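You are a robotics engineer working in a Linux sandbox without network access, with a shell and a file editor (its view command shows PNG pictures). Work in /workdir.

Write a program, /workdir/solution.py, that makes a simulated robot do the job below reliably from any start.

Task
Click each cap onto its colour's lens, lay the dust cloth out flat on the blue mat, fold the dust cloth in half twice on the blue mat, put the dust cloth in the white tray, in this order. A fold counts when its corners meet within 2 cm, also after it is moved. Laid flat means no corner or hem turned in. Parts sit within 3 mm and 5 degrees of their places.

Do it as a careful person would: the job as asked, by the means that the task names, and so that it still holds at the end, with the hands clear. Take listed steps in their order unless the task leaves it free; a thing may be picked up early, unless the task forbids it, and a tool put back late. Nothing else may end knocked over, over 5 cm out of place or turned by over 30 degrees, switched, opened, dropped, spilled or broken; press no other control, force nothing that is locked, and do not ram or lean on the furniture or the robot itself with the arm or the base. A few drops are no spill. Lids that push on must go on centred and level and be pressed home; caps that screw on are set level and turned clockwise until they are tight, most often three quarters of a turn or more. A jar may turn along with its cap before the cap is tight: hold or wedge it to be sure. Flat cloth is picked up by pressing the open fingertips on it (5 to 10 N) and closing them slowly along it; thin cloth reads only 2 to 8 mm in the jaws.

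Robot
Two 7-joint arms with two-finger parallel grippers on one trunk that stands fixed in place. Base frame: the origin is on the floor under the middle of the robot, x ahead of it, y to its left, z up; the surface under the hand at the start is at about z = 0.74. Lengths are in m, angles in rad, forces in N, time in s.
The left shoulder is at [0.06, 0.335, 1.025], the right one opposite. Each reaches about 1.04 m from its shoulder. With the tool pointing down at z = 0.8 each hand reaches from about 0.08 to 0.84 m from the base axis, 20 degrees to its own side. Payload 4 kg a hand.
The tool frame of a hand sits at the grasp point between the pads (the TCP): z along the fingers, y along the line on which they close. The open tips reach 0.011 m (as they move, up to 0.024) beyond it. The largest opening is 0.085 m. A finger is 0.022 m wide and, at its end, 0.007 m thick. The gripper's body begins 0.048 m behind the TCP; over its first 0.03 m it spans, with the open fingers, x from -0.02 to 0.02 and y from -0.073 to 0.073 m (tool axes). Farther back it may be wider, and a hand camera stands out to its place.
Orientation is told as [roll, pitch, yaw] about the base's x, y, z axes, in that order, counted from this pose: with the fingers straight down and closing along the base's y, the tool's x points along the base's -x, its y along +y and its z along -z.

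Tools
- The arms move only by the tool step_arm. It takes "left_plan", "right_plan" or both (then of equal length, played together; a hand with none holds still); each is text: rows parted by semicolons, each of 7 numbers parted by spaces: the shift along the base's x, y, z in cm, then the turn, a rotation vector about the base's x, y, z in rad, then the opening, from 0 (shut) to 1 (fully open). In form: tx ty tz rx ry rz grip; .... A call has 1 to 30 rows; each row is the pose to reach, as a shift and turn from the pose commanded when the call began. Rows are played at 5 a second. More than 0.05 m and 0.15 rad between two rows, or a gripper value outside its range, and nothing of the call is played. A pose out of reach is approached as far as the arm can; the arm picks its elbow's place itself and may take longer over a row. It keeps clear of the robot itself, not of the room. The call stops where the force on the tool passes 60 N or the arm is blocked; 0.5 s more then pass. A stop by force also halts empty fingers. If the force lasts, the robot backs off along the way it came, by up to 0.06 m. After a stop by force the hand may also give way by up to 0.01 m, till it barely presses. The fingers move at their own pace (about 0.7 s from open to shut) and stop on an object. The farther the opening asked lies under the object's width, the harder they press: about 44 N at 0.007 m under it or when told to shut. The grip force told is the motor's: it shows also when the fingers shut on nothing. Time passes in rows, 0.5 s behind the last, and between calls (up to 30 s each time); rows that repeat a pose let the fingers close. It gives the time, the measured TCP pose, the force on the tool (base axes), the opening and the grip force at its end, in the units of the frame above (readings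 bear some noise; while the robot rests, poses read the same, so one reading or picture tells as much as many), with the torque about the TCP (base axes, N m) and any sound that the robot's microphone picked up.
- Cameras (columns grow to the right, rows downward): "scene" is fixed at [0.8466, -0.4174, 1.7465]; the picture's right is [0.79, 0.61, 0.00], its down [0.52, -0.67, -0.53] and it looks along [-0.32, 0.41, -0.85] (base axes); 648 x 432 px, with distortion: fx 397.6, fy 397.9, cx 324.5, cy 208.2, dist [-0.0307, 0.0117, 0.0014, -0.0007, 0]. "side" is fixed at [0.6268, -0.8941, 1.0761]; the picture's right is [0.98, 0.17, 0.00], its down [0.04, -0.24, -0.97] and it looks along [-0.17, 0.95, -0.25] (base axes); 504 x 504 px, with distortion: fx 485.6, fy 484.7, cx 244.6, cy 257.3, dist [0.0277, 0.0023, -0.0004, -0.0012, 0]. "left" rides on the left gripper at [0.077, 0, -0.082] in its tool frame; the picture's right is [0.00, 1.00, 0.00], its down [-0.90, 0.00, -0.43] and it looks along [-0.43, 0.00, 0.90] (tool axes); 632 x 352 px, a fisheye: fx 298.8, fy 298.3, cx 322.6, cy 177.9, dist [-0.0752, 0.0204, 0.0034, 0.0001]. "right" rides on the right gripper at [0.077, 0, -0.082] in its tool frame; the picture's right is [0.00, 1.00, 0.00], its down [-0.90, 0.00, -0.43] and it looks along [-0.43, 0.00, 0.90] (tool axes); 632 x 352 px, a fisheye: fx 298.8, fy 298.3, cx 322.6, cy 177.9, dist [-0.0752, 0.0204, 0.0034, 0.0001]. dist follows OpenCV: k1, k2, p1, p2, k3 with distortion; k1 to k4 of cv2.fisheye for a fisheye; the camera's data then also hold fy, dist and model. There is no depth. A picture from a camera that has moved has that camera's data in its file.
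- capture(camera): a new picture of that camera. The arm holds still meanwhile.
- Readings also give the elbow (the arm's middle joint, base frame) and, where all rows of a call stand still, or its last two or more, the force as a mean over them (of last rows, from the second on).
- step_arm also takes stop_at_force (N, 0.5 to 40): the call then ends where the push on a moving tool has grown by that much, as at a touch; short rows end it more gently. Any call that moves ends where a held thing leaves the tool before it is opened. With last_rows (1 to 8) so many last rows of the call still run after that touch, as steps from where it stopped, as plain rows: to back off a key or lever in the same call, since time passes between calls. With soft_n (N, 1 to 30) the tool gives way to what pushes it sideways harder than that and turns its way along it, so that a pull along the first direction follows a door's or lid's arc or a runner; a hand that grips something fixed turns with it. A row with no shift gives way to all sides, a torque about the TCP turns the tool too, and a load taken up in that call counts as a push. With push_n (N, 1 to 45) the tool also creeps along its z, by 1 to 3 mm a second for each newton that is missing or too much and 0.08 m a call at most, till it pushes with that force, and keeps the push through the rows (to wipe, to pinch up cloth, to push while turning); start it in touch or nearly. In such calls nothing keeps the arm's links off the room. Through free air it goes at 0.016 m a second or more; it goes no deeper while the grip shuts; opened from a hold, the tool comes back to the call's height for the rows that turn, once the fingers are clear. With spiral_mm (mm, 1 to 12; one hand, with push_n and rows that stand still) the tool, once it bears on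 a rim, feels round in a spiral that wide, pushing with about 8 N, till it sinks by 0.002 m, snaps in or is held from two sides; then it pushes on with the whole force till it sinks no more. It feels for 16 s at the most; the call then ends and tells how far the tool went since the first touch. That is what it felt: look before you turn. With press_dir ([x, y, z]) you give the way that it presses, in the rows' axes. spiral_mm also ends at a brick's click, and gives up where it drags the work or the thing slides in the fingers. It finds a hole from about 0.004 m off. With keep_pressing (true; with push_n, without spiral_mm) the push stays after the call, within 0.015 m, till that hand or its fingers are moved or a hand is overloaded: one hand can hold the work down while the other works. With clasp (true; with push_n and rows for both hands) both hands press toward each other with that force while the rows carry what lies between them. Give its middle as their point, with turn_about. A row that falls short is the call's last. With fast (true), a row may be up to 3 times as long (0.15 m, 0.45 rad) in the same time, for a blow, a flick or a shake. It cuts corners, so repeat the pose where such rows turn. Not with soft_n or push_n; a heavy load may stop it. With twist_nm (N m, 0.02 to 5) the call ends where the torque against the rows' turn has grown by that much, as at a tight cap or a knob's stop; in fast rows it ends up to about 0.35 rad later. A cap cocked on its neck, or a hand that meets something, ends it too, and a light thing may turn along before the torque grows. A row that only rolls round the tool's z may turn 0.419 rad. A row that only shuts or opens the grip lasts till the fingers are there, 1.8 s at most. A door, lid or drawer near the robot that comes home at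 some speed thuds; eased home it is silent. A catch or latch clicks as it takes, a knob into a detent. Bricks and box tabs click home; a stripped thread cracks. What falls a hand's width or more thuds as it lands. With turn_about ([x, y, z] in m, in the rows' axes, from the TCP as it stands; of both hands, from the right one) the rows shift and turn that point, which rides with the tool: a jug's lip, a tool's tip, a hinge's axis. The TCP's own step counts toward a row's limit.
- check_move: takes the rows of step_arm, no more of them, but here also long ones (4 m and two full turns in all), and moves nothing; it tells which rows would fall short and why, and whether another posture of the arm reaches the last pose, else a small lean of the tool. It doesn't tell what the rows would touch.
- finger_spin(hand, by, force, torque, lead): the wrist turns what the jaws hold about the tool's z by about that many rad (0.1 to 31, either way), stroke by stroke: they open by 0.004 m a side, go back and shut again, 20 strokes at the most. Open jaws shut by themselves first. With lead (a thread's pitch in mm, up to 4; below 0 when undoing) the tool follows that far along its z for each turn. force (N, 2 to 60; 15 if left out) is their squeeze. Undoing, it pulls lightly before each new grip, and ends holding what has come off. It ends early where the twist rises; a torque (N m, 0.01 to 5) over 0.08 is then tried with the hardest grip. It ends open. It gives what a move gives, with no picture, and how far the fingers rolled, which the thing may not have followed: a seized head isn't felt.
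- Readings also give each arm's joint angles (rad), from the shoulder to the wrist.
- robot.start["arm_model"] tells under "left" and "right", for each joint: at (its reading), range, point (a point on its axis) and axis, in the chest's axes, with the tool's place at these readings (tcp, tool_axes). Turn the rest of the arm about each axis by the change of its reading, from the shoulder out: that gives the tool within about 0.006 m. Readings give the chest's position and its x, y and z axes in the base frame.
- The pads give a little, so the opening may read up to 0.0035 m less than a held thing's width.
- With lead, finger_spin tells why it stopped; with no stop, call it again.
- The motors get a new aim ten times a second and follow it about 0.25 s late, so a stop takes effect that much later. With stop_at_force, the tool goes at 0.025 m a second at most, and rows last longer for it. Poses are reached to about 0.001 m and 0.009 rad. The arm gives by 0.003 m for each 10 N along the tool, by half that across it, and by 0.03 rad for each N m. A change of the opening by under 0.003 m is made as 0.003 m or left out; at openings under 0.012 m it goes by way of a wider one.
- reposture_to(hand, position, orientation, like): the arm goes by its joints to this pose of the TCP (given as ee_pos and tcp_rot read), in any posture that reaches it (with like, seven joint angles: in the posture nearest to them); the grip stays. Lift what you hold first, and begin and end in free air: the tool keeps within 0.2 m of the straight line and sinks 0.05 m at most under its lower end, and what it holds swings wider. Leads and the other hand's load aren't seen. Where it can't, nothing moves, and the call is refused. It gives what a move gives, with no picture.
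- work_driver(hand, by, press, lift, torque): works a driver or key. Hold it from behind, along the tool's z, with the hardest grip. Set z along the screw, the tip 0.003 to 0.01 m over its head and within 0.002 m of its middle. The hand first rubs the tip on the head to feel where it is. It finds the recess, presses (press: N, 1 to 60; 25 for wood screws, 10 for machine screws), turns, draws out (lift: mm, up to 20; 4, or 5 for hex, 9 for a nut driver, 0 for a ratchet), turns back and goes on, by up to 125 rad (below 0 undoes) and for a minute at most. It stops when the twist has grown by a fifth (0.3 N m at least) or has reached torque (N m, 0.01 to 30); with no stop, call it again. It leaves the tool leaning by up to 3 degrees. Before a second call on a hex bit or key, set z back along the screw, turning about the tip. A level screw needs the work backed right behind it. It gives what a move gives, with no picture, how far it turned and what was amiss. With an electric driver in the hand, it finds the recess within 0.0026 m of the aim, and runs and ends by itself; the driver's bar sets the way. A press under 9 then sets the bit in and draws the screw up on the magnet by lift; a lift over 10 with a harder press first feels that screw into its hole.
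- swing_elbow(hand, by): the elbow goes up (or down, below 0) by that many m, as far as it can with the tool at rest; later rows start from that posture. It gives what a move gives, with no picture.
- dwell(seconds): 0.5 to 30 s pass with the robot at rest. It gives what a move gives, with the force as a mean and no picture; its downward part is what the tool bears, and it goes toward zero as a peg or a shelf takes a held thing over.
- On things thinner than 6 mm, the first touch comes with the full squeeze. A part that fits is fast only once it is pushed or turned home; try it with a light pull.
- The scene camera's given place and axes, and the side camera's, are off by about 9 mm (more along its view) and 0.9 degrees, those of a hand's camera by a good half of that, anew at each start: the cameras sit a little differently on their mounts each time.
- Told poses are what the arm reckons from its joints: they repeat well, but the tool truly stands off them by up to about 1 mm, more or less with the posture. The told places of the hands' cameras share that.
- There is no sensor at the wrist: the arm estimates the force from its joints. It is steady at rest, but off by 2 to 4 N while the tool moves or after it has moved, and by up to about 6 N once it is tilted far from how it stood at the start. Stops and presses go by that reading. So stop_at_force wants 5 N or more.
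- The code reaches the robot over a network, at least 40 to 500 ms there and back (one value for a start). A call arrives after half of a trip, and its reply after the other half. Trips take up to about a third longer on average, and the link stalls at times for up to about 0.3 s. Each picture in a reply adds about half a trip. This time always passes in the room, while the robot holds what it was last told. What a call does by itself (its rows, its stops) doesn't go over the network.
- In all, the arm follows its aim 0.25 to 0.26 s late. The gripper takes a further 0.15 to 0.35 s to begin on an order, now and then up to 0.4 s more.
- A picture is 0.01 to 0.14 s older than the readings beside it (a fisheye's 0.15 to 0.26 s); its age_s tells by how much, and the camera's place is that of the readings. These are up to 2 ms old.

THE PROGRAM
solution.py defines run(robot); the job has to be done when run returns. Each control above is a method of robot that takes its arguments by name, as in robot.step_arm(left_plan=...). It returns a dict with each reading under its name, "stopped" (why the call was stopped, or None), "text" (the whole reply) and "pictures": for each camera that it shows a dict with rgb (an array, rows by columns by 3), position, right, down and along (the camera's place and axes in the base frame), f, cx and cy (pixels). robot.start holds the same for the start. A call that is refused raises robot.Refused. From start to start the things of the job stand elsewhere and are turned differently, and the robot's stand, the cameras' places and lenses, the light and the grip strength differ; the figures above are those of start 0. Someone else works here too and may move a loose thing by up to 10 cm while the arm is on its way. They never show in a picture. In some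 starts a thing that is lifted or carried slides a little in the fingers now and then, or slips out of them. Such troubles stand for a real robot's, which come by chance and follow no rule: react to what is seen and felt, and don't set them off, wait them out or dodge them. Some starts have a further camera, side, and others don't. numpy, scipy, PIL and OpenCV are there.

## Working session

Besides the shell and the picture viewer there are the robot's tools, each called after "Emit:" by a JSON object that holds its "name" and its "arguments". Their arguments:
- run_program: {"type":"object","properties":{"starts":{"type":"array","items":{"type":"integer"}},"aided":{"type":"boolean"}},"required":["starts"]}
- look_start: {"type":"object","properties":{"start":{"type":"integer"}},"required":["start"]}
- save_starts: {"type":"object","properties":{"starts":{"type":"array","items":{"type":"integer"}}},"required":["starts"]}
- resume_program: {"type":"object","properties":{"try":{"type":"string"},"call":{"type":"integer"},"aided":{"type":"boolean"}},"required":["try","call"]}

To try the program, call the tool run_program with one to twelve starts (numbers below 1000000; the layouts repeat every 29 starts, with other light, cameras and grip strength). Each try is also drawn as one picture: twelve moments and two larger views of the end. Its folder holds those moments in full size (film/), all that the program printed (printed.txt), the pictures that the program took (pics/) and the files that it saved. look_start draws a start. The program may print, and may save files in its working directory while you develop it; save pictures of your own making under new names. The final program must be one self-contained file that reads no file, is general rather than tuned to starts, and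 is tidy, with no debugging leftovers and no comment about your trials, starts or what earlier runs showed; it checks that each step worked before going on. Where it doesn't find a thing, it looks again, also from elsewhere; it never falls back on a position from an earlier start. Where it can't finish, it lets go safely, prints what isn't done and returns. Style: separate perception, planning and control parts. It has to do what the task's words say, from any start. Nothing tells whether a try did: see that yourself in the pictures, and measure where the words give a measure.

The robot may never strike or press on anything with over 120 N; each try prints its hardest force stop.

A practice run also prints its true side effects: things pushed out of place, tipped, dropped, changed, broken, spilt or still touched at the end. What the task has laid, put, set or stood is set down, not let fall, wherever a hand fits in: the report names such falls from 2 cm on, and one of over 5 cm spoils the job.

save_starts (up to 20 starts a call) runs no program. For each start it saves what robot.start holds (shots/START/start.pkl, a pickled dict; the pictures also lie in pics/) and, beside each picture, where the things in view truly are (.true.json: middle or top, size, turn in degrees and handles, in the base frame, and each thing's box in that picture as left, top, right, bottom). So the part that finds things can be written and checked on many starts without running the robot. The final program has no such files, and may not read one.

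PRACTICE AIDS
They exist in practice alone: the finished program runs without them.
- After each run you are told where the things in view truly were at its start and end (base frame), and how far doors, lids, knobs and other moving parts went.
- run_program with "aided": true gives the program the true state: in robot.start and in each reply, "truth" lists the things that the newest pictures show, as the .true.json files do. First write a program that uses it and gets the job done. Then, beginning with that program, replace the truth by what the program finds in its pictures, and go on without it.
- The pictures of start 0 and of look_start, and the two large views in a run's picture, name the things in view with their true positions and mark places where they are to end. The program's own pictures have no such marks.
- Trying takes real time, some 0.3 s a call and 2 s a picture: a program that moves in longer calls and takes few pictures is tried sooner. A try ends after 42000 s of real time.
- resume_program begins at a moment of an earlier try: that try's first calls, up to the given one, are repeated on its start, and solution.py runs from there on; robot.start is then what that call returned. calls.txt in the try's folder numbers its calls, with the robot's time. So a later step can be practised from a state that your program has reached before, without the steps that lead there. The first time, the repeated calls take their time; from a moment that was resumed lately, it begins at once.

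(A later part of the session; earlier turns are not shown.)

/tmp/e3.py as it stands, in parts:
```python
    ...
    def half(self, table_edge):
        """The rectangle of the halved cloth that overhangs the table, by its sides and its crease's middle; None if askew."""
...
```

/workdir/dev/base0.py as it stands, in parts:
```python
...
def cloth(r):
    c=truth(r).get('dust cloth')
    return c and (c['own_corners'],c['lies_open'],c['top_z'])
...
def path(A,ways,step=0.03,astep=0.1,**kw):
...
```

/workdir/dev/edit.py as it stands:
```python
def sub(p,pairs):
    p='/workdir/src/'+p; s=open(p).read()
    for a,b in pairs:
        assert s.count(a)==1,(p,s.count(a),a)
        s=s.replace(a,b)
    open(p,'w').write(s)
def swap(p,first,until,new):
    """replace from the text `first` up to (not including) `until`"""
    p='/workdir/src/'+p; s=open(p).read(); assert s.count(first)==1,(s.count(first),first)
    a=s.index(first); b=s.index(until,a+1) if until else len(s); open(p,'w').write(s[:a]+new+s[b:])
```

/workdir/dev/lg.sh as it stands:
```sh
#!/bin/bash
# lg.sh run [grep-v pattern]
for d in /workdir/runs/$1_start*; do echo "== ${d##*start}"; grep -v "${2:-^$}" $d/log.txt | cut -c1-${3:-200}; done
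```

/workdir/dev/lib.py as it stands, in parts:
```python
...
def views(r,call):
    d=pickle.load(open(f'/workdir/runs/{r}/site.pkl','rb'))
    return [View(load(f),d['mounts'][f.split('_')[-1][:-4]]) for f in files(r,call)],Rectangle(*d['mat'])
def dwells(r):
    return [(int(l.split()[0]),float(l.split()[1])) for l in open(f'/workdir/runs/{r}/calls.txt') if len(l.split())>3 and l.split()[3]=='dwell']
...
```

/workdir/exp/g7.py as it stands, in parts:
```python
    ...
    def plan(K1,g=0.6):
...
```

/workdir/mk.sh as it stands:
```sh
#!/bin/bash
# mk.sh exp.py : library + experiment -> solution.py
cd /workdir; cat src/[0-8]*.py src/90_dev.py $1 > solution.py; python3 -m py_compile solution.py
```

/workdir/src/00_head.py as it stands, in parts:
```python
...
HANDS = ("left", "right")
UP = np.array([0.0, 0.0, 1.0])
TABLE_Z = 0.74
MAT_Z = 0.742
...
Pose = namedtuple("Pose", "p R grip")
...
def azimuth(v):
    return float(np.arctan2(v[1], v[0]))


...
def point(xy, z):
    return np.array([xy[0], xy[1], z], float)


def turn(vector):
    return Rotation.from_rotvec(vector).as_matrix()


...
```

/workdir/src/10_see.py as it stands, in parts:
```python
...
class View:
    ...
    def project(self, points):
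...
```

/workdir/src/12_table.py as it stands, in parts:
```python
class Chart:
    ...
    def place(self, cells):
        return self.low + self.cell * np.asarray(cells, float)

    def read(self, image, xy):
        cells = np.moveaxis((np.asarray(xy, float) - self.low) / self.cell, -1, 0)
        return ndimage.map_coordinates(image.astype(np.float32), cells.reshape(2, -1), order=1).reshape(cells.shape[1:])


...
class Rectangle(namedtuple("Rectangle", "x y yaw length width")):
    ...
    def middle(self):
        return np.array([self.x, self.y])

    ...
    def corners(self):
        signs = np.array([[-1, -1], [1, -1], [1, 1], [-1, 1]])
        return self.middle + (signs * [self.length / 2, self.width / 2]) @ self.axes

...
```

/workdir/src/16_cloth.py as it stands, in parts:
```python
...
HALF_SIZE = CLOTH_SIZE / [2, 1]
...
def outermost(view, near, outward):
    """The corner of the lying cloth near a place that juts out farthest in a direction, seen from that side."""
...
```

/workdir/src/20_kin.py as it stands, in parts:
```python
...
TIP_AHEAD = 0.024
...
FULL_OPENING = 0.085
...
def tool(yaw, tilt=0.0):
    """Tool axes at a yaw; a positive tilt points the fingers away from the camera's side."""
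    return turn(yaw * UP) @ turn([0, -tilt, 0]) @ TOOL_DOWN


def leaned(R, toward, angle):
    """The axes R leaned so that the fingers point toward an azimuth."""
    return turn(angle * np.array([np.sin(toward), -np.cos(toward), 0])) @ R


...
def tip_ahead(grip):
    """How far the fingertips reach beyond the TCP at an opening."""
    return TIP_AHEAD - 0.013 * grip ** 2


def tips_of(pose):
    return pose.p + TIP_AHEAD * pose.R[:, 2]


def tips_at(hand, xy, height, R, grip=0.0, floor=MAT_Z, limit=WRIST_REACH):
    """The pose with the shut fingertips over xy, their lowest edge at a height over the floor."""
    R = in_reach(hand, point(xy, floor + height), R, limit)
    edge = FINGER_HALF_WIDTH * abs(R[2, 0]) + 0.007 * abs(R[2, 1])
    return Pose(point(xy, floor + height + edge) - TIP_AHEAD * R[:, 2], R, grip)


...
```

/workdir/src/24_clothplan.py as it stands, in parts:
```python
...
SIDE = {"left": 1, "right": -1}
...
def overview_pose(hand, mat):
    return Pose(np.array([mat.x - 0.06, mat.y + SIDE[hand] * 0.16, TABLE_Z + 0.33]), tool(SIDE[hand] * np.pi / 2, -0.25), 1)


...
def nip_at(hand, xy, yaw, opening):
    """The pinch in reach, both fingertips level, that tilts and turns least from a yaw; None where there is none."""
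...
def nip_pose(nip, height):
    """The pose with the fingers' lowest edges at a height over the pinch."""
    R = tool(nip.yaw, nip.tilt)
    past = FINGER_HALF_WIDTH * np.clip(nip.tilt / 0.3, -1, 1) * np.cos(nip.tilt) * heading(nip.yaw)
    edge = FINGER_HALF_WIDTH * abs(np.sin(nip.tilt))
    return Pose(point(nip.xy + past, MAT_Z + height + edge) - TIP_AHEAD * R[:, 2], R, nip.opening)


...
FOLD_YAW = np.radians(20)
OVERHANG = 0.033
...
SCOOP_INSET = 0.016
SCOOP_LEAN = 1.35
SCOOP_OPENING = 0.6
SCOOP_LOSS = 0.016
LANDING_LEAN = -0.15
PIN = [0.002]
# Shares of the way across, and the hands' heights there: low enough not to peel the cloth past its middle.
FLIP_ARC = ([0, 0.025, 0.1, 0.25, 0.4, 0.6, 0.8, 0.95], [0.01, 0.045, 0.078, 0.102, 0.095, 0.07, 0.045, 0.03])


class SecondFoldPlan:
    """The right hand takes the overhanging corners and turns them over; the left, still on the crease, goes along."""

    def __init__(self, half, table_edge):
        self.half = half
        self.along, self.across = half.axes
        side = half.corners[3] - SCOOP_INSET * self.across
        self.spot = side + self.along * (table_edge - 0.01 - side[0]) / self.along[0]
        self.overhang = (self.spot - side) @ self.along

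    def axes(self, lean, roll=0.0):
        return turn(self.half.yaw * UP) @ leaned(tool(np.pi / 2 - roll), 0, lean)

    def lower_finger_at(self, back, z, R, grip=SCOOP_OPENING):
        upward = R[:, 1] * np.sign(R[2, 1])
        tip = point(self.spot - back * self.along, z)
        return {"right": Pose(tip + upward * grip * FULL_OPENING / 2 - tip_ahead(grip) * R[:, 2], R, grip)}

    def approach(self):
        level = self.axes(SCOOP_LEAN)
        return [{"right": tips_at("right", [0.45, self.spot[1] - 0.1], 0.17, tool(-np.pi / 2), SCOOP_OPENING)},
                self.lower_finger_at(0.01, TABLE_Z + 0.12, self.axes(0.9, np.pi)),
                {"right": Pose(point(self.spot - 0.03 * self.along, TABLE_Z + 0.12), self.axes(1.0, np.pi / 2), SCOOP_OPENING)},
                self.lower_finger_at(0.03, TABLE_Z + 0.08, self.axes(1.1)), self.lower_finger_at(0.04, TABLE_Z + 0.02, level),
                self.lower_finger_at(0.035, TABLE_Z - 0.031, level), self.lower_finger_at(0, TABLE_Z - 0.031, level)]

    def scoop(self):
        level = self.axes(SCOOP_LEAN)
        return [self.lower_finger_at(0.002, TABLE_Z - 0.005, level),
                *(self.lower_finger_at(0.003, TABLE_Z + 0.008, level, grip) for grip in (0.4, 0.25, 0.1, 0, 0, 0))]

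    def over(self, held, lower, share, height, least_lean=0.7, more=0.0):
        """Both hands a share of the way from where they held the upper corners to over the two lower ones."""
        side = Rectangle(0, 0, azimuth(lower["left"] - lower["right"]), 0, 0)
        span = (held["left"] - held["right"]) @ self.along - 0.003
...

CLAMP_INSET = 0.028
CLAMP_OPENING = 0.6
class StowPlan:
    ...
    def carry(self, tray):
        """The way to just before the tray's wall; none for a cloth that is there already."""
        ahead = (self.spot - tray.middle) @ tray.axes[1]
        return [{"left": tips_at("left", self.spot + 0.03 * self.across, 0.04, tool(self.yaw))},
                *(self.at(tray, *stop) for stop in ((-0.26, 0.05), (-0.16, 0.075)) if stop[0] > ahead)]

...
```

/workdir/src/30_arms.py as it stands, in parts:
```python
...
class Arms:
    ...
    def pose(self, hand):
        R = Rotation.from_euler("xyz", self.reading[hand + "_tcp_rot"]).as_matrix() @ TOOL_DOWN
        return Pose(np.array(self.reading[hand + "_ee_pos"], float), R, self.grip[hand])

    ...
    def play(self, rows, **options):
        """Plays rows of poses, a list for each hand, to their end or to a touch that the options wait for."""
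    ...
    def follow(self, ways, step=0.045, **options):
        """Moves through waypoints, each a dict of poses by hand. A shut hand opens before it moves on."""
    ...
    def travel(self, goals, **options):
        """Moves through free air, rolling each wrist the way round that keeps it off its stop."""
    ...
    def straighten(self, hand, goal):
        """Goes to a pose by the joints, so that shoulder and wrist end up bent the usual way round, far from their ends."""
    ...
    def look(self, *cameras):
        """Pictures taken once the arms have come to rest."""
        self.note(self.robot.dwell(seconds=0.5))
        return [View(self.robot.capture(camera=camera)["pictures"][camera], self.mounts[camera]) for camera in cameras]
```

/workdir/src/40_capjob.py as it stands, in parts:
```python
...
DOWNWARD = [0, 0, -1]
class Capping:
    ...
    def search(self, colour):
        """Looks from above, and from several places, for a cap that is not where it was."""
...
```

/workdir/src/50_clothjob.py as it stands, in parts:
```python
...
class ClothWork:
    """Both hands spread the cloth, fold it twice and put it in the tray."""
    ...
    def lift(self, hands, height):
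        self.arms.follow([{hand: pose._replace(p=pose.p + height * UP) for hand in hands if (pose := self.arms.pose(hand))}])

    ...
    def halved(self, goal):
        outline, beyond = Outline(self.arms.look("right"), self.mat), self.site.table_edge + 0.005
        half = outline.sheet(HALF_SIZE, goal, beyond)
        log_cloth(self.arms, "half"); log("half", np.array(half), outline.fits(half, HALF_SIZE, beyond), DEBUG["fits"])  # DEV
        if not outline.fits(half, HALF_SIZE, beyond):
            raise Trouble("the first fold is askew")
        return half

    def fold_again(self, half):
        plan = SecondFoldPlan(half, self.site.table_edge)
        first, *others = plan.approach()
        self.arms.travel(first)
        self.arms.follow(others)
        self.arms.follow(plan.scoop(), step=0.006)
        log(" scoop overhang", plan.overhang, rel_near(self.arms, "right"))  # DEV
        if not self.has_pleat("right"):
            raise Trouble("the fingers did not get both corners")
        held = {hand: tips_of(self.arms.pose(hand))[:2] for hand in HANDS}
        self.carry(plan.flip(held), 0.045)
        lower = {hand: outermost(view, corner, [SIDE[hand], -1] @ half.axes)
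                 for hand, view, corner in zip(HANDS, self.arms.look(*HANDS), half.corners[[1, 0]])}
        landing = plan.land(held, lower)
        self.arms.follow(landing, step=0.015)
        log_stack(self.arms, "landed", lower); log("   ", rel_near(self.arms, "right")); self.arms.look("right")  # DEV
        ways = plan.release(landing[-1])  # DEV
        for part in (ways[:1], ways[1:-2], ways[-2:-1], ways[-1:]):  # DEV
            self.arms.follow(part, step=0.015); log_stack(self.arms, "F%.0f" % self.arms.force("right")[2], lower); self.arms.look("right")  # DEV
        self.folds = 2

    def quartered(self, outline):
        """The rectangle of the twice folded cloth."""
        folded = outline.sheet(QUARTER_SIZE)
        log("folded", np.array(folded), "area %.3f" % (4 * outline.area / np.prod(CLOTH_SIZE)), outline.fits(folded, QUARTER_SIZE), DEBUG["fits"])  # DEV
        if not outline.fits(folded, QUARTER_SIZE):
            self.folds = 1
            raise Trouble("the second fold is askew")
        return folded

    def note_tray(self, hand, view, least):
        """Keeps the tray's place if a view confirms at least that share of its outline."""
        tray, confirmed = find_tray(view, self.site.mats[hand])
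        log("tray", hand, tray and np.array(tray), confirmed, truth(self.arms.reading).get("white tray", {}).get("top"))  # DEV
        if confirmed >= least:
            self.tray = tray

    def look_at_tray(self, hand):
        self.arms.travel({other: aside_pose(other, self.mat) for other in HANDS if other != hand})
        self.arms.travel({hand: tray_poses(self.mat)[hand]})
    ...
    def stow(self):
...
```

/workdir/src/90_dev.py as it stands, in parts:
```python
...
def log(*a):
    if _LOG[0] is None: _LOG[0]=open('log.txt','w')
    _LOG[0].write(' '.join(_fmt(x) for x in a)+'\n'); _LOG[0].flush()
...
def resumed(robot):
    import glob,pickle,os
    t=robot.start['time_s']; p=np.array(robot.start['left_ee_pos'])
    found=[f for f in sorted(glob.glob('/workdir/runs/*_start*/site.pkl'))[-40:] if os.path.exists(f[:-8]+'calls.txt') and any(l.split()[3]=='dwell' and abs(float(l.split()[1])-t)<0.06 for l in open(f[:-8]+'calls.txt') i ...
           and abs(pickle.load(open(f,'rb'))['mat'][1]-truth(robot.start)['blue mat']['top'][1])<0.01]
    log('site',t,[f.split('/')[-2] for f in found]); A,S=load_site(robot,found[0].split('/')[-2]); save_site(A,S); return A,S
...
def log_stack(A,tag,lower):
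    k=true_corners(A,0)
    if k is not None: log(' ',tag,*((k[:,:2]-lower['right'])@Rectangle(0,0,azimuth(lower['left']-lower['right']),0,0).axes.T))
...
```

```bash
cd /workdir; cp -r src src_bak_089; python3 - <<'E'
import sys; sys.path.insert(0,'dev')
from edit import *
swap('24_clothplan.py','LANDING_LEAN = -0.15','CLAMP_INSET = 0.028','''LANDING_LEAN = -0.15
# Shares of the way across, and the hands' heights there: low enough not to peel the cloth up to its middle.
FLIP_ARC = ([0, 0.025, 0.1, 0.25, 0.4, 0.6, 0.82], [0.01, 0.045, 0.078, 0.098, 0.09, 0.066, 0.038])
TUNE = {"pull": 0.003, "scale": 1.0}  # DEV


class SecondFoldPlan:
    """The right hand takes the overhanging corners and turns them over; the left, still on the crease, goes along.

    They stop short. The left hand then holds the lower half down, while the right draws its corners into place.
    """

    def __init__(self, half, table_edge):
        self.half = half
        self.along, self.across = half.axes
        side = half.corners[3] - SCOOP_INSET * self.across
        self.spot = side + self.along * (table_edge - 0.01 - side[0]) / self.along[0]
        self.overhang = (self.spot - side) @ self.along
        self.hold = np.array([self.overhang - SCOOP_LOSS, SCOOP_INSET])

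    def axes(self, lean, roll=0.0):
        return turn(self.half.yaw * UP) @ leaned(tool(np.pi / 2 - roll), 0, lean)

    def lower_finger_at(self, back, z, R, grip=SCOOP_OPENING):
        upward = R[:, 1] * np.sign(R[2, 1])
        tip = point(self.spot - back * self.along, z)
        return {"right": Pose(tip + upward * grip * FULL_OPENING / 2 - tip_ahead(grip) * R[:, 2], R, grip)}

    def approach(self):
        level = self.axes(SCOOP_LEAN)
        return [{"right": tips_at("right", [0.45, self.spot[1] - 0.1], 0.17, tool(-np.pi / 2), SCOOP_OPENING)},
                self.lower_finger_at(0.01, TABLE_Z + 0.12, self.axes(0.9, np.pi)),
                {"right": Pose(point(self.spot - 0.03 * self.along, TABLE_Z + 0.12), self.axes(1.0, np.pi / 2), SCOOP_OPENING)},
                self.lower_finger_at(0.03, TABLE_Z + 0.08, self.axes(1.1)), self.lower_finger_at(0.04, TABLE_Z + 0.02, level),
                self.lower_finger_at(0.035, TABLE_Z - 0.031, level), self.lower_finger_at(0, TABLE_Z - 0.031, level)]

    def scoop(self):
        level = self.axes(SCOOP_LEAN)
        return [self.lower_finger_at(0.002, TABLE_Z - 0.005, level),
                *(self.lower_finger_at(0.003, TABLE_Z + 0.008, level, grip) for grip in (0.4, 0.25, 0.1, 0, 0, 0))]

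    def right_at(self, xy, height, lean, roll=np.pi):
        R = self.axes(lean, roll)
        return {"right": Pose(point(xy, MAT_Z + 0.003 + height) - TIP_AHEAD * R[:, 2], R, 0)}

    def flip(self, held):
        ways = []
        way = (self.half.corners[0] + SCOOP_INSET * self.across - held["right"]) @ self.across * self.across
        for roll in np.linspace(0, np.pi, 19):
            share = (1 - np.cos(0.72 * roll)) / 2
            height = np.interp(share, *FLIP_ARC) * TUNE["scale"]
            R = leaned(tool(self.half.yaw + np.pi / 2 + roll), self.half.yaw, -0.45)
            ways.append({**self.right_at(held["right"] + share * way, height, max(0.7, SCOOP_LEAN - 0.5 * roll), roll),
                         "left": tips_at("left", held["left"] + share * way - 0.003 * self.along, height - 0.02 * np.sin(roll), R)})
        return ways

    def drop_crease(self, pose):
        xy = tips_of(pose)[:2]
        return [{"left": tips_at("left", xy, 0.012, pose.R)}, {"left": tips_at("left", xy + 0.025 * self.along, 0.05, pose.R, 0.3)}]

    @staticmethod
    def pin(edge):
        return nip_at("left", edge.middle + [0.13, 0.002] @ edge.axes, edge.yaw - np.pi / 2, 0.7)

    def draw(self, edge):
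        return [self.right_at(edge.middle + (self.hold - TUNE["pull"] * np.array([1.3, 1])) @ edge.axes, 0.018, 0.7)]

    def land(self, edge):
        xy = edge.middle + (self.hold + [0, 0.005]) @ edge.axes
        return [self.right_at(xy, 0.018, 0.5), self.right_at(xy, 0.011, LANDING_LEAN)]

    @staticmethod
    def release(pose):
        """The right hand's front finger holds the corners down while the other one opens away from them."""
        pin = point(tips_of(pose), MAT_Z + 0.007)
        ways = [Pose(pin - grip * FULL_OPENING / 2 * pose.R[:, 1] - tip_ahead(grip) * pose.R[:, 2], pose.R, grip)
                for grip in (0, 0.08, 0.15, 0.2, 0.25, 0.3, 0.35, 0.4, 0.4, 0.4)]
        return [{"right": pose} for pose in [*ways, ways[-1]._replace(p=ways[-1].p + 0.04 * UP)]]


''')
swap('50_clothjob.py','        self.carry(plan.flip(held), 0.045)','    def quartered(','''        self.carry(plan.flip(held), 0.045)
        lower = {hand: outermost(view, corner, [SIDE[hand], -1] @ half.axes)
                 for hand, view, corner in zip(HANDS, self.arms.look(*HANDS), half.corners[[1, 0]])}
        edge = Rectangle(*lower["right"], azimuth(lower["left"] - lower["right"]), 0, 0)
        log_stack(self.arms, "short rot %.0f" % np.degrees(edge.yaw - half.yaw), lower)  # DEV
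        self.arms.follow(plan.drop_crease(self.arms.pose("left")), step=0.03)
        self.hold_down(plan.pin(edge))
        log_stack(self.arms, "pinned", lower)  # DEV
        self.arms.follow(plan.draw(edge), step=0.01)
        log_stack(self.arms, "drawn", lower); self.arms.look(*HANDS)  # DEV
        self.lift(["left"], 0.05)
        self.arms.travel({"left": overview_pose("left", self.mat)})
        log_stack(self.arms, "free", lower)  # DEV
        landing = plan.land(edge)
        self.arms.follow(landing, step=0.015)
        log_stack(self.arms, "landed", lower); self.arms.look("right")  # DEV
        self.arms.follow(plan.release(landing[-1]["right"]), step=0.015)
        log_stack(self.arms, "released", lower)  # DEV
        self.folds = 2
        self.lift(["right"], 0.1)
        self.arms.straighten("right", overview_pose("right", self.mat))

    def hold_down(self, nip):
        """Leaves the left hand's open fingertips pressing on the cloth."""
        self.arms.travel({"left": nip_pose(nip, 0.04)})
        self.arms.follow([{"left": nip_pose(nip, 0.002)}], stop_at_force=15)
        self.arms.play({"left": [self.arms.pose("left")] * 3}, push_n=8, press_dir=DOWNWARD, keep_pressing=True)

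''')
E
cat > exp/r12.py <<'E'
def run(robot):
    try:
        A,S=resumed(robot); W=ClothWork(A,S)
        goal=Rectangle(*(np.array([S.table_edge - OVERHANG, min(0.15, S.mat.y + 0.17)]) + HALF_SIZE * [0.5, -0.5] @ Rectangle(0, 0, FOLD_YAW, 0, 0).axes), FOLD_YAW, *HALF_SIZE)
        W.fold_again(W.halved(goal)); W.folds=2; W.stow()
    except Exception as e:
        import traceback; log('CRASH',traceback.format_exc()[-600:])
E
grep -n "DOWNWARD" src/*.py | head -2; grep -n "class Rectangle" -A28 src/12_table.py; ./mk.sh exp/r12.py
```

```text
src/40_capjob.py:6:DOWNWARD = [0, 0, -1]
src/40_capjob.py:152:            self.arms.play({self.hand: [self.arms.pose(self.hand)] * 12}, push_n=14, press_dir=DOWNWARD, spiral_mm=5)
44:class Rectangle(namedtuple("Rectangle", "x y yaw length width")):
45-    @property
46-    def middle(self):
47-        return np.array([self.x, self.y])
48-
49-    @property
50-    def axes(self):
51-        return np.array([heading(self.yaw), heading(self.yaw + np.pi / 2)])
52-
53-    @property
54-    def corners(self):
55-        signs = np.array([[-1, -1], [1, -1], [1, 1], [-1, 1]])
56-        return self.middle + (signs * [self.length / 2, self.width / 2]) @ self.axes
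57-
58-    def outside(self, xy):
59-        """How far points lie outside it; below 0 inside."""
60-        return (np.abs((xy - self.middle) @ self.axes.T) - [self.length / 2, self.width / 2]).max(-1)
61-
62-    @classmethod
63-    def around(cls, xy):
64-        """The smallest one round some points, with its length along the side nearest to x."""
65-        middle, size, degrees = cv2.minAreaRect(np.float32(xy) * 1000)
66-        quarters = round(degrees / 90)
67-        length, width = size[::-1] if quarters % 2 else size
68-        return cls(middle[0] / 1000, middle[1] / 1000, np.radians(degrees - 90 * quarters), length / 1000, width / 1000)
69-
70-
71-def rough_mat(views):
72-    """The largest area of the mat's colour that the views show on the table."""
```

Emit:
{"name": "resume_program", "arguments": {"try": "086_start17", "call": 84, "aided": true}}

```text
start 17: the program ran to its end; ended at 228 s after 52 calls; force stops 0; side effects: none; picture: runs/090_start17/film.png
truly, at the start (base frame, m): purple lens cap middle [0.741, -0.307, 0.746], turned -53.0 degrees; red lens cap middle [0.626, -0.312, 0.746], turned -160.0 degrees; yellow lens cap middle [0.471, -0.359, 0.746], turned -129.0 degrees; green lens cap middle [0.684, -0.345, 0.746], turned -88.0 degrees; blue lens cap middle [0.558, -0.326, 0.746], turned -156.0 degrees; dust cloth middle [0.643, 0.06, 0.751], its own corners [[0.528, -0.148, 0.743], [0.673, -0.072, 0.743], [0.766, 0.26, 0.762], [0.635, 0.188, 0.743]], 38% lying open; blue mat top [0.675, 0.09, 0.742], turned -90.0 degrees; white tray top [0.649, 0.485, 0.744], turned -91.0 degrees
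truly, at the end (base frame, m): purple lens cap middle [0.741, -0.307, 0.746], turned -53.0 degrees; red lens cap middle [0.626, -0.312, 0.746], turned -160.0 degrees; yellow lens cap middle [0.471, -0.359, 0.746], turned -129.0 degrees; green lens cap middle [0.684, -0.345, 0.746], turned -88.0 degrees; blue lens cap middle [0.558, -0.326, 0.746], turned -156.0 degrees; dust cloth middle [0.645, 0.497, 0.749], its own corners [[0.549, 0.412, 0.746], [0.55, 0.465, 0.751], [0.545, 0.449, 0.748], [0.551, 0.412, 0.747]], 28% lying open; blue mat top [0.675, 0.09, 0.742], turned -90.0 degrees; white tray top [0.649, 0.485, 0.744], turned -91.0 degrees; chamber cover middle [0.58, -0.47, 0.757], turned -90.0 degrees; white tray middle [0.649, 0.485, 0.755], turned -91.0 degrees; scrap tray middle [0.72, -0.47, 0.751], turned -90.0 degrees
```

```bash
cd /workdir; dev/lg.sh 090 " corner\| pinch\|spread\|laid\|slide\|flat?\| off " 220
```

```text
== 17
site 135.0000 (086_start17)
 CLOTH half t136 [500 -131 743] [401 147 731] 21:2 30:2 open 0.52 top 0.769
half [535 43 385 199 299] True ([-0.5 1.4] [-1.4 -1.1 0.0 2.4 3.2] 515)
 scoop overhang 0.0325 (r c1 w2.7 [-11.9 0.5 -17.4])
  short rot 1 [-4.9 -8.0] [16.8 37] [14.9 40] [-4.9 -8.0]
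  pinned [-4.4 -9.4] [16.8 37] [14.9 40] [-4.4 -9.4]
  drawn [-3.0 -18.7] [1.7 2.2] [0.1 6.1] [-3.0 -18.7]
  free [-5.5 -22] [1.7 2.2] [0.1 6.1] [-5.1 -21]
  landed [-17.3 -19.0] [18.8 8.9] [18.2 12.5] [-16.9 -18.1]
  released [-16.9 -18.1] [-3.9 6.8] [-18.4 8.7] [-16.9 -18.1]
straighten 190.8000 [0.023, 0.827, -0.915, 0.777, 0.435, 1.593, 0.929]
 CLOTH overview t193 [487 -140 744] [489 -112 752] 10:29 20:27 21:15 30:1 31:29 32:27 open 0.28 top 0.775
folded [551 -37 355 201 150] area 1.085 True ([1.9 6.3] [-3.8 -1.8 0.1 2.3 7.1] 423)
tray left [648 486 -16.5 265 216] 1.0000 None
   before [11.6 26] [-2.9 27] [0.0 0.0] max 29 w85.2
tray left [648 486 -19.2 265 215] 0.5417 None
tray left [648 486 -17.1 265 216] 1.0000 None
   stowed [0.1 53] [-4.6 37] [2.0 0.0] max 53 w85.2
in tray -0.0145
folded [643 491 -32 198 162] area 1.056 False ([-1.5 17.9] [-5.4 -3.4 0.3 3.3 5.6] 260)
CRASH Traceback (most recent call last):
  File "solution.py", line 1921, in run
    W.fold_again(W.halved(goal)); W.folds=2; W.stow()
                                             ~~~~~~^^
  File "solution.py", line 1818, in stow
    self.quartered(outline)
    ~~~~~~~~~~~~~~^^^^^^^^^
  File "solution.py", line 1781, in quartered
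    raise Trouble("the second fold is askew")
<run_path>.Trouble: the second fold is askew
```

```bash
cd /workdir; python3 - <<'E'
import glob,cv2,numpy as np
fs=sorted(glob.glob('runs/090_start17/pics/*.png')); print([f.split('/')[-1] for f in fs])
fs=[f for f in fs if not f.split('/')[-1].startswith('000')][1:9]
ims=[cv2.imread(f) for f in fs]
ims=[ims[k] for k in (0,1,2,3,4,5)]
cv2.imwrite('v/m.png',np.vstack([np.hstack(ims[i:i+2]) for i in (0,2,4)]))
E
```

```text
['106_right.png', '117_left.png', '118_right.png', '126_left.png', '127_right.png', '133_right.png', '140_left.png', '141_right.png', '146_left.png', '151_left.png', '157_left.png', '165_left.png']
```

View /workdir/v/m.png

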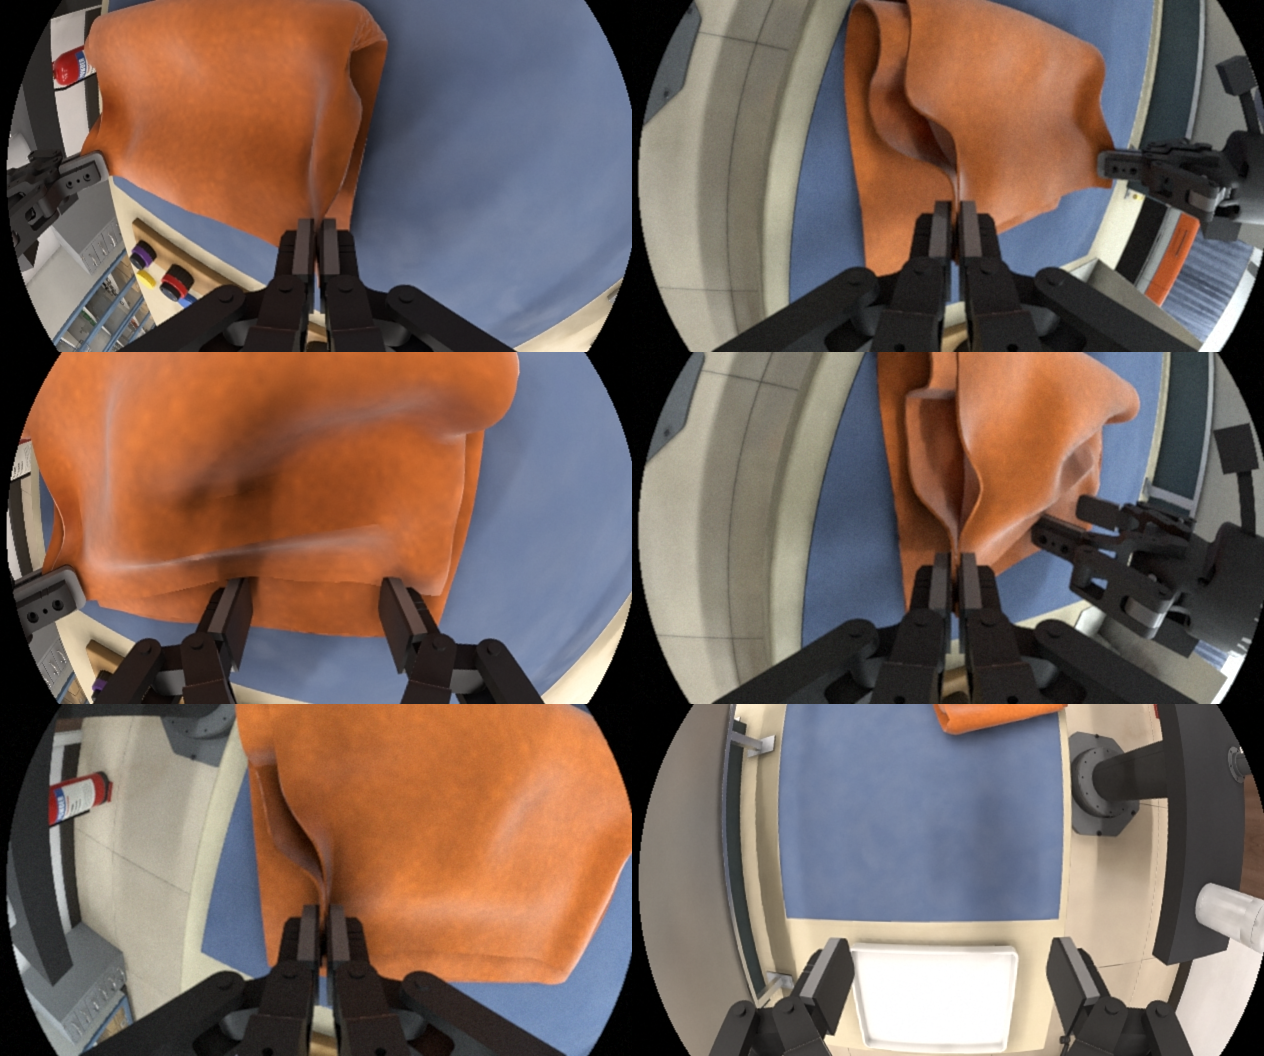

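```bash
cd /workdir; cp -r src src_bak_090pin; rm -r src; cp -r src_bak_089 src; ls -t exp | head -12; for f in r7 r9; do echo "# $f"; cat exp/$f.py; done; for r in 079 080 081 082; do dev/lg.sh $r "STEP\|tray\|site\|straighten" 150; done
```

```text
r12.py
counter
a4.py
r11.py
a3.py
r10.py
a2.py
r9.py
r8.py
r7.py
r6.py
r5.py
# r7
def gaps(A,tag,ref=None):
    k=true_corners(A,0)
    if k is None: return
    ax=Rectangle(0,0,ref,0,0).axes
    log('  ',tag,*((k[1:,:2]-k[0,:2])@ax.T),'z',k[:,2]-MAT_Z,'w%.1f'%(1000*A.width('left')))
def staged(W,half):
    A=W.arms; plan=SecondFoldPlan(half,W.site.table_edge)
    first,*others=plan.approach(); A.travel(first); A.follow(others); A.follow(plan.scoop(),step=0.006)
    log(' scoop',plan.overhang,rel_near(A,'right'))
    held={h:tips_of(A.pose(h))[:2] for h in HANDS}; W.carry(plan.flip(held),0.045)
    lower={h:outermost(v,c,[SIDE[h],-1]@half.axes) for h,v,c in zip(HANDS,A.look(*HANDS),half.corners[[1,0]])}
    landing=plan.over(held,lower,1,0.011); A.follow([plan.over(held,lower,1,0.026),landing],step=0.015)
    log_stack(A,'landed',lower)
    for k,w in enumerate(plan.release(landing)):
        A.follow([w],step=0.015); log_stack(A,'step%d'%k,lower)
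    W.folds=2; W.rise(); A.travel({"left": overview_pose("left", W.mat)}); W.lift(["right"], 0.08); A.straighten("right", overview_pose("right", W.mat))
    log_stack(A,'away',lower)
def staged_stow(W):
    A=W.arms; outline=W.overview(); q=outline.sheet(QUARTER_SIZE); log('quarter',np.array(q),outline.fits(q,QUARTER_SIZE),DEBUG['fits']); plan=StowPlan(q)
    W.look_at_tray('left'); A.travel({"right": aside_pose("right", W.mat)}); gaps(A,'before',q.yaw)
    W.pinch({"left": plan.nip}, outline, 0.15, plan.shift); gaps(A,'pinched',q.yaw)
    for w in plan.carry(W.tray): A.follow([w],step=0.03); gaps(A,'carry',W.tray.yaw)
    W.note_tray("left", A.look("left")[0], 0.5)
    for w in plan.lower(W.tray)+plan.release(W.tray): A.follow([w],step=0.03); gaps(A,'lower',W.tray.yaw)
    W.rise(); W.look_at_tray('left'); log_cloth(A,'stowed')
def run(robot):
    A,S=resumed(robot); W=ClothWork(A,S)
    try:
        staged(W,W.halved(Rectangle(0.535,min(0.15,S.mat.y+0.17)-0.106,FOLD_YAW,0.2,0.3))); staged_stow(W)
    except Exception as t:
        import traceback; log('CRASH',traceback.format_exc()[-600:])
# r9
def clamp(A,q,inset,w0,l0,l1,end=None,force=8,along=0):
    """pin at inset from the apex; leans l0->l1 point the fingers inward"""
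    al,ac=q.axes; apex=q.middle+q.width/2*ac+along*al; end=inset if end is None else end
    def at(s,h=0):
        w=w0*(1-s); lean=l0+(l1-l0)*s; R=leaned(tool(q.yaw+np.pi),q.yaw-np.pi/2,lean); y=R[:,1]*np.sign(R[:2,1]@ac)
        pin=apex-(inset+(end-inset)*s)*ac
        outer=point(pin+(w*y)[:2],MAT_Z+0.001+h+0.007*np.sin(lean)); mid=outer-w/2*y
        return Pose(mid-tip_ahead(w/FULL_OPENING)*R[:,2],R,w/FULL_OPENING)
    A.travel({'left':at(0,0.05)}); A.follow([{'left':at(0,0.004)}],stop_at_force=15)
    A.play({'left':[at(0,0.004)]*3},push_n=force,press_dir=DOWNWARD); dz=A.pose('left').p[2]-at(0).p[2]; A.look('left')
    rows=[at(s) for s in np.linspace(0.1,1,10)]+[at(1)]*2
    p0=at(0).p[2]; z0=A.pose('left').p[2]
    rows=[r._replace(p=point(r.p,z0+(r.p[2]-p0)*FOLLOW)) for r in rows]
    A.play({'left':rows},push_n=force,press_dir=DOWNWARD)
    log(' clamp',inset,w0,l0,l1,end,'dz',dz,'end dz',A.pose('left').p[2]-at(1).p[2],'F',A.force('left')/1000,'w%.1f'%(1000*A.width('left')))
    return apex-end*ac
FOLLOW=0
def trial(W,*args,**kw):
    A=W.arms; o=W.overview(); q=o.sheet(QUARTER_SIZE); gaps(A,'before',q.yaw); ac=q.axes[1]
    spot=clamp(A,q,*args,**kw); R=tool(q.yaw+np.pi)
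    A.follow([{'left':tips_at('left',spot+0.01*ac,0.03,R)}],step=0.02); A.look('left'); gaps(A,'lifted',q.yaw)
    A.follow([{'left':tips_at('left',spot+d*ac,h,R)} for d,h in ((0.03,0.07),(0.06,0.055),(0.087,0.015))],step=0.03)
    A.follow([{'left':tips_at('left',spot+0.09*ac,0.06,R,0.2)}]); gaps(A,'after',q.yaw)
def run(robot):
    A,S=resumed(robot); W=ClothWork(A,S)
    try:
        trial(W,0.028,0.05,0.17,0.17)
        trial(W,0.028,0.05,0.12,0.4)
        trial(W,0.032,0.05,0.3,0.3,end=0.02)
    except Exception as t:
        import traceback; log('CRASH',traceback.format_exc()[-600:])
== 13
 CLOTH overview t224 [498 -137 747] [502 -132 748] 10:6 20:10 21:5 30:10 31:4 32:2 open 0.25 top 0.774
== 17
 CLOTH overview t204 [507 -147 743] [498 -145 749] 10:11 20:11 21:4 30:4 31:9 32:9 open 0.26 top 0.787
== 13
 CLOTH overview t224 [498 -137 747] [502 -132 748] 10:6 20:10 21:5 30:10 31:4 32:2 open 0.25 top 0.774
   before [5.7 2.9] [5.9 8.3] [7.3 6.6] max 10 w85.1
 clamp 0.0280 0.0500 0.1700 0.1700 0.0280 dz 0.0002 end dz -0.0002 F [-2.2 2.4 7.1] w4.0
   lifted [5.6 5.2] [6.3 9.2] [8.3 6.2] max 11 w2.0
   after [5.6 5.2] [7.2 8.8] [8.3 6.2] max 11 w16.7
 CLOTH overview t248 [467 -64 747] [470 -57 750] 10:8 20:11 21:4 30:10 31:4 32:3 open 0.26 top 0.777
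   before [5.7 5.0] [7.5 8.6] [8.4 6.0] max 11 w85.1
 clamp 0.0280 0.0500 0.1200 0.4000 0.0280 dz -0.0001 end dz -0.0014 F [-2.9 0.5 6.8] w2.0
   lifted [5.7 5.0] [6.6 9.1] [7.5 6.4] max 11 w2.0
   after [5.7 5.0] [7.5 8.6] [7.5 6.4] max 12 w17.3
 CLOTH overview t272 [435 8.0 745] [438 15.0 749] 10:9 20:12 21:4 30:10 31:4 32:2 open 0.25 top 0.776
   before [5.9 4.8] [7.8 8.4] [7.7 6.1] max 12 w85.1
 clamp 0.0320 0.0500 0.3000 0.3000 0.0200 dz -0.0001 end dz -0.0007 F [-3.1 0.0 10.3] w2.3
   lifted [5.4 3.9] [7.8 8.4] [7.7 6.1] max 12 w2.3
   after [24 48] [18.0 4.2] [10.5 11.4] max 70 w17.3
== 21
 CLOTH overview t218 [536 -148 746] [548 -156 749] 10:15 20:15 21:7 30:5 31:18 32:18 open 0.26 top 0.773
   before [5.5 -13.3] [10.8 -10.9] [2.0 4.7] max 18 w85.1
 clamp 0.0280 0.0500 0.1700 0.1700 0.0280 dz -0.0002 end dz -0.0004 F [-0.9 2.6 7.1] w8.4
   lifted [6.9 -5.9] [12.7 -2.5] [2.0 4.7] max 13 w6.4
   after [6.1 -5.3] [11.1 -1.4] [1.7 6.1] max 13 w17.1
 CLOTH overview t244 [493 -84 747] [501 -85 750] 10:9 20:11 21:7 30:6 31:13 32:12 open 0.26 top 0.769
   before [6.2 -5.2] [11.1 -1.3] [1.6 6.1] max 13 w84.8
 clamp 0.0280 0.0500 0.1200 0.4000 0.0280 dz -0.0009 end dz -0.0003 F [-1.3 3.4 7.6] w6.7
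   lifted [5.9 -3.8] [11.7 -0.4] [0.8 6.7] max 13 w4.5
   after [10.2 -17.4] [13.9 -32] [0.8 6.7] max 41 w17.6
 CLOTH overview t272 [442 -10.0 746] [460 -19.0 746] 10:20 20:35 21:15 30:7 31:26 32:41 open 0.29 top 0.769
   before [9.8 -17.6] [13.3 -32] [0.9 6.6] max 41 w85.1
 clamp 0.0320 0.0500 0.3000 0.3000 0.0200 dz -0.0029 end dz 0.0028 F [-1.1 -0.6 7.8] w5.6
   lifted [12.1 -14.3] [15.3 -31] [1.5 7.5] max 41 w4.8
   after [-91 29] [-74 -11.3] [-9.9 6.7] max 96 w16.8
```

```bash
cd /workdir; cat > /tmp/m.py <<'E'
import sys; sys.path.insert(0,'/workdir/dev')
from lib import *
import re
ims=[]
for s in (8,13,17,11):
    r=f'086_start{s}'
    txt=open(f'runs/{r}/log.txt').read()
    h=[float(x)/1000 for x in re.search(r'\nhalf \[([^\]]*)\]',txt)[1].split()]; half=Rectangle(*h)
    t=float(re.search(r'CLOTH half t(\d+)',txt)[1]); c=[d[0] for d in dwells(r) if d[1]>t+2][0]
    vs,mat=views(r,c); row=[]; low={}
    for hand,v,corner in zip(HANDS,vs,half.corners[[1,0]]):
        p=outermost(v,corner,[SIDE[hand],-1]@half.axes); low[hand]=p; im=v.rgb[:,:,::-1].copy()
        cv2.polylines(im,[np.int32(v.project(np.array([point(a+(b-a)*k/10,0.745) for a,b in zip(half.corners[[3,0,1]],half.corners[[0,1,2]]) for k in range(11)])))],False,(0,255,0),1)
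        cv2.circle(im,tuple(np.int32(v.project(point(p,0.745)))),4,(255,255,0),1); row.append(im)
    print(s,np.degrees(azimuth(low['left']-low['right'])-half.yaw),np.linalg.norm(low['left']-low['right']))
    ims.append(np.hstack(row))
cv2.imwrite('v/m.png',np.vstack(ims))
E
python3 /tmp/m.py
```

```text
8 -12.90908922728843 0.17724000743579985
13 7.3556625484051095 0.19662885646437098
17 0.6459341845160617 0.19251947333876115
11 1.2068487724047392 0.1923291561424287
```

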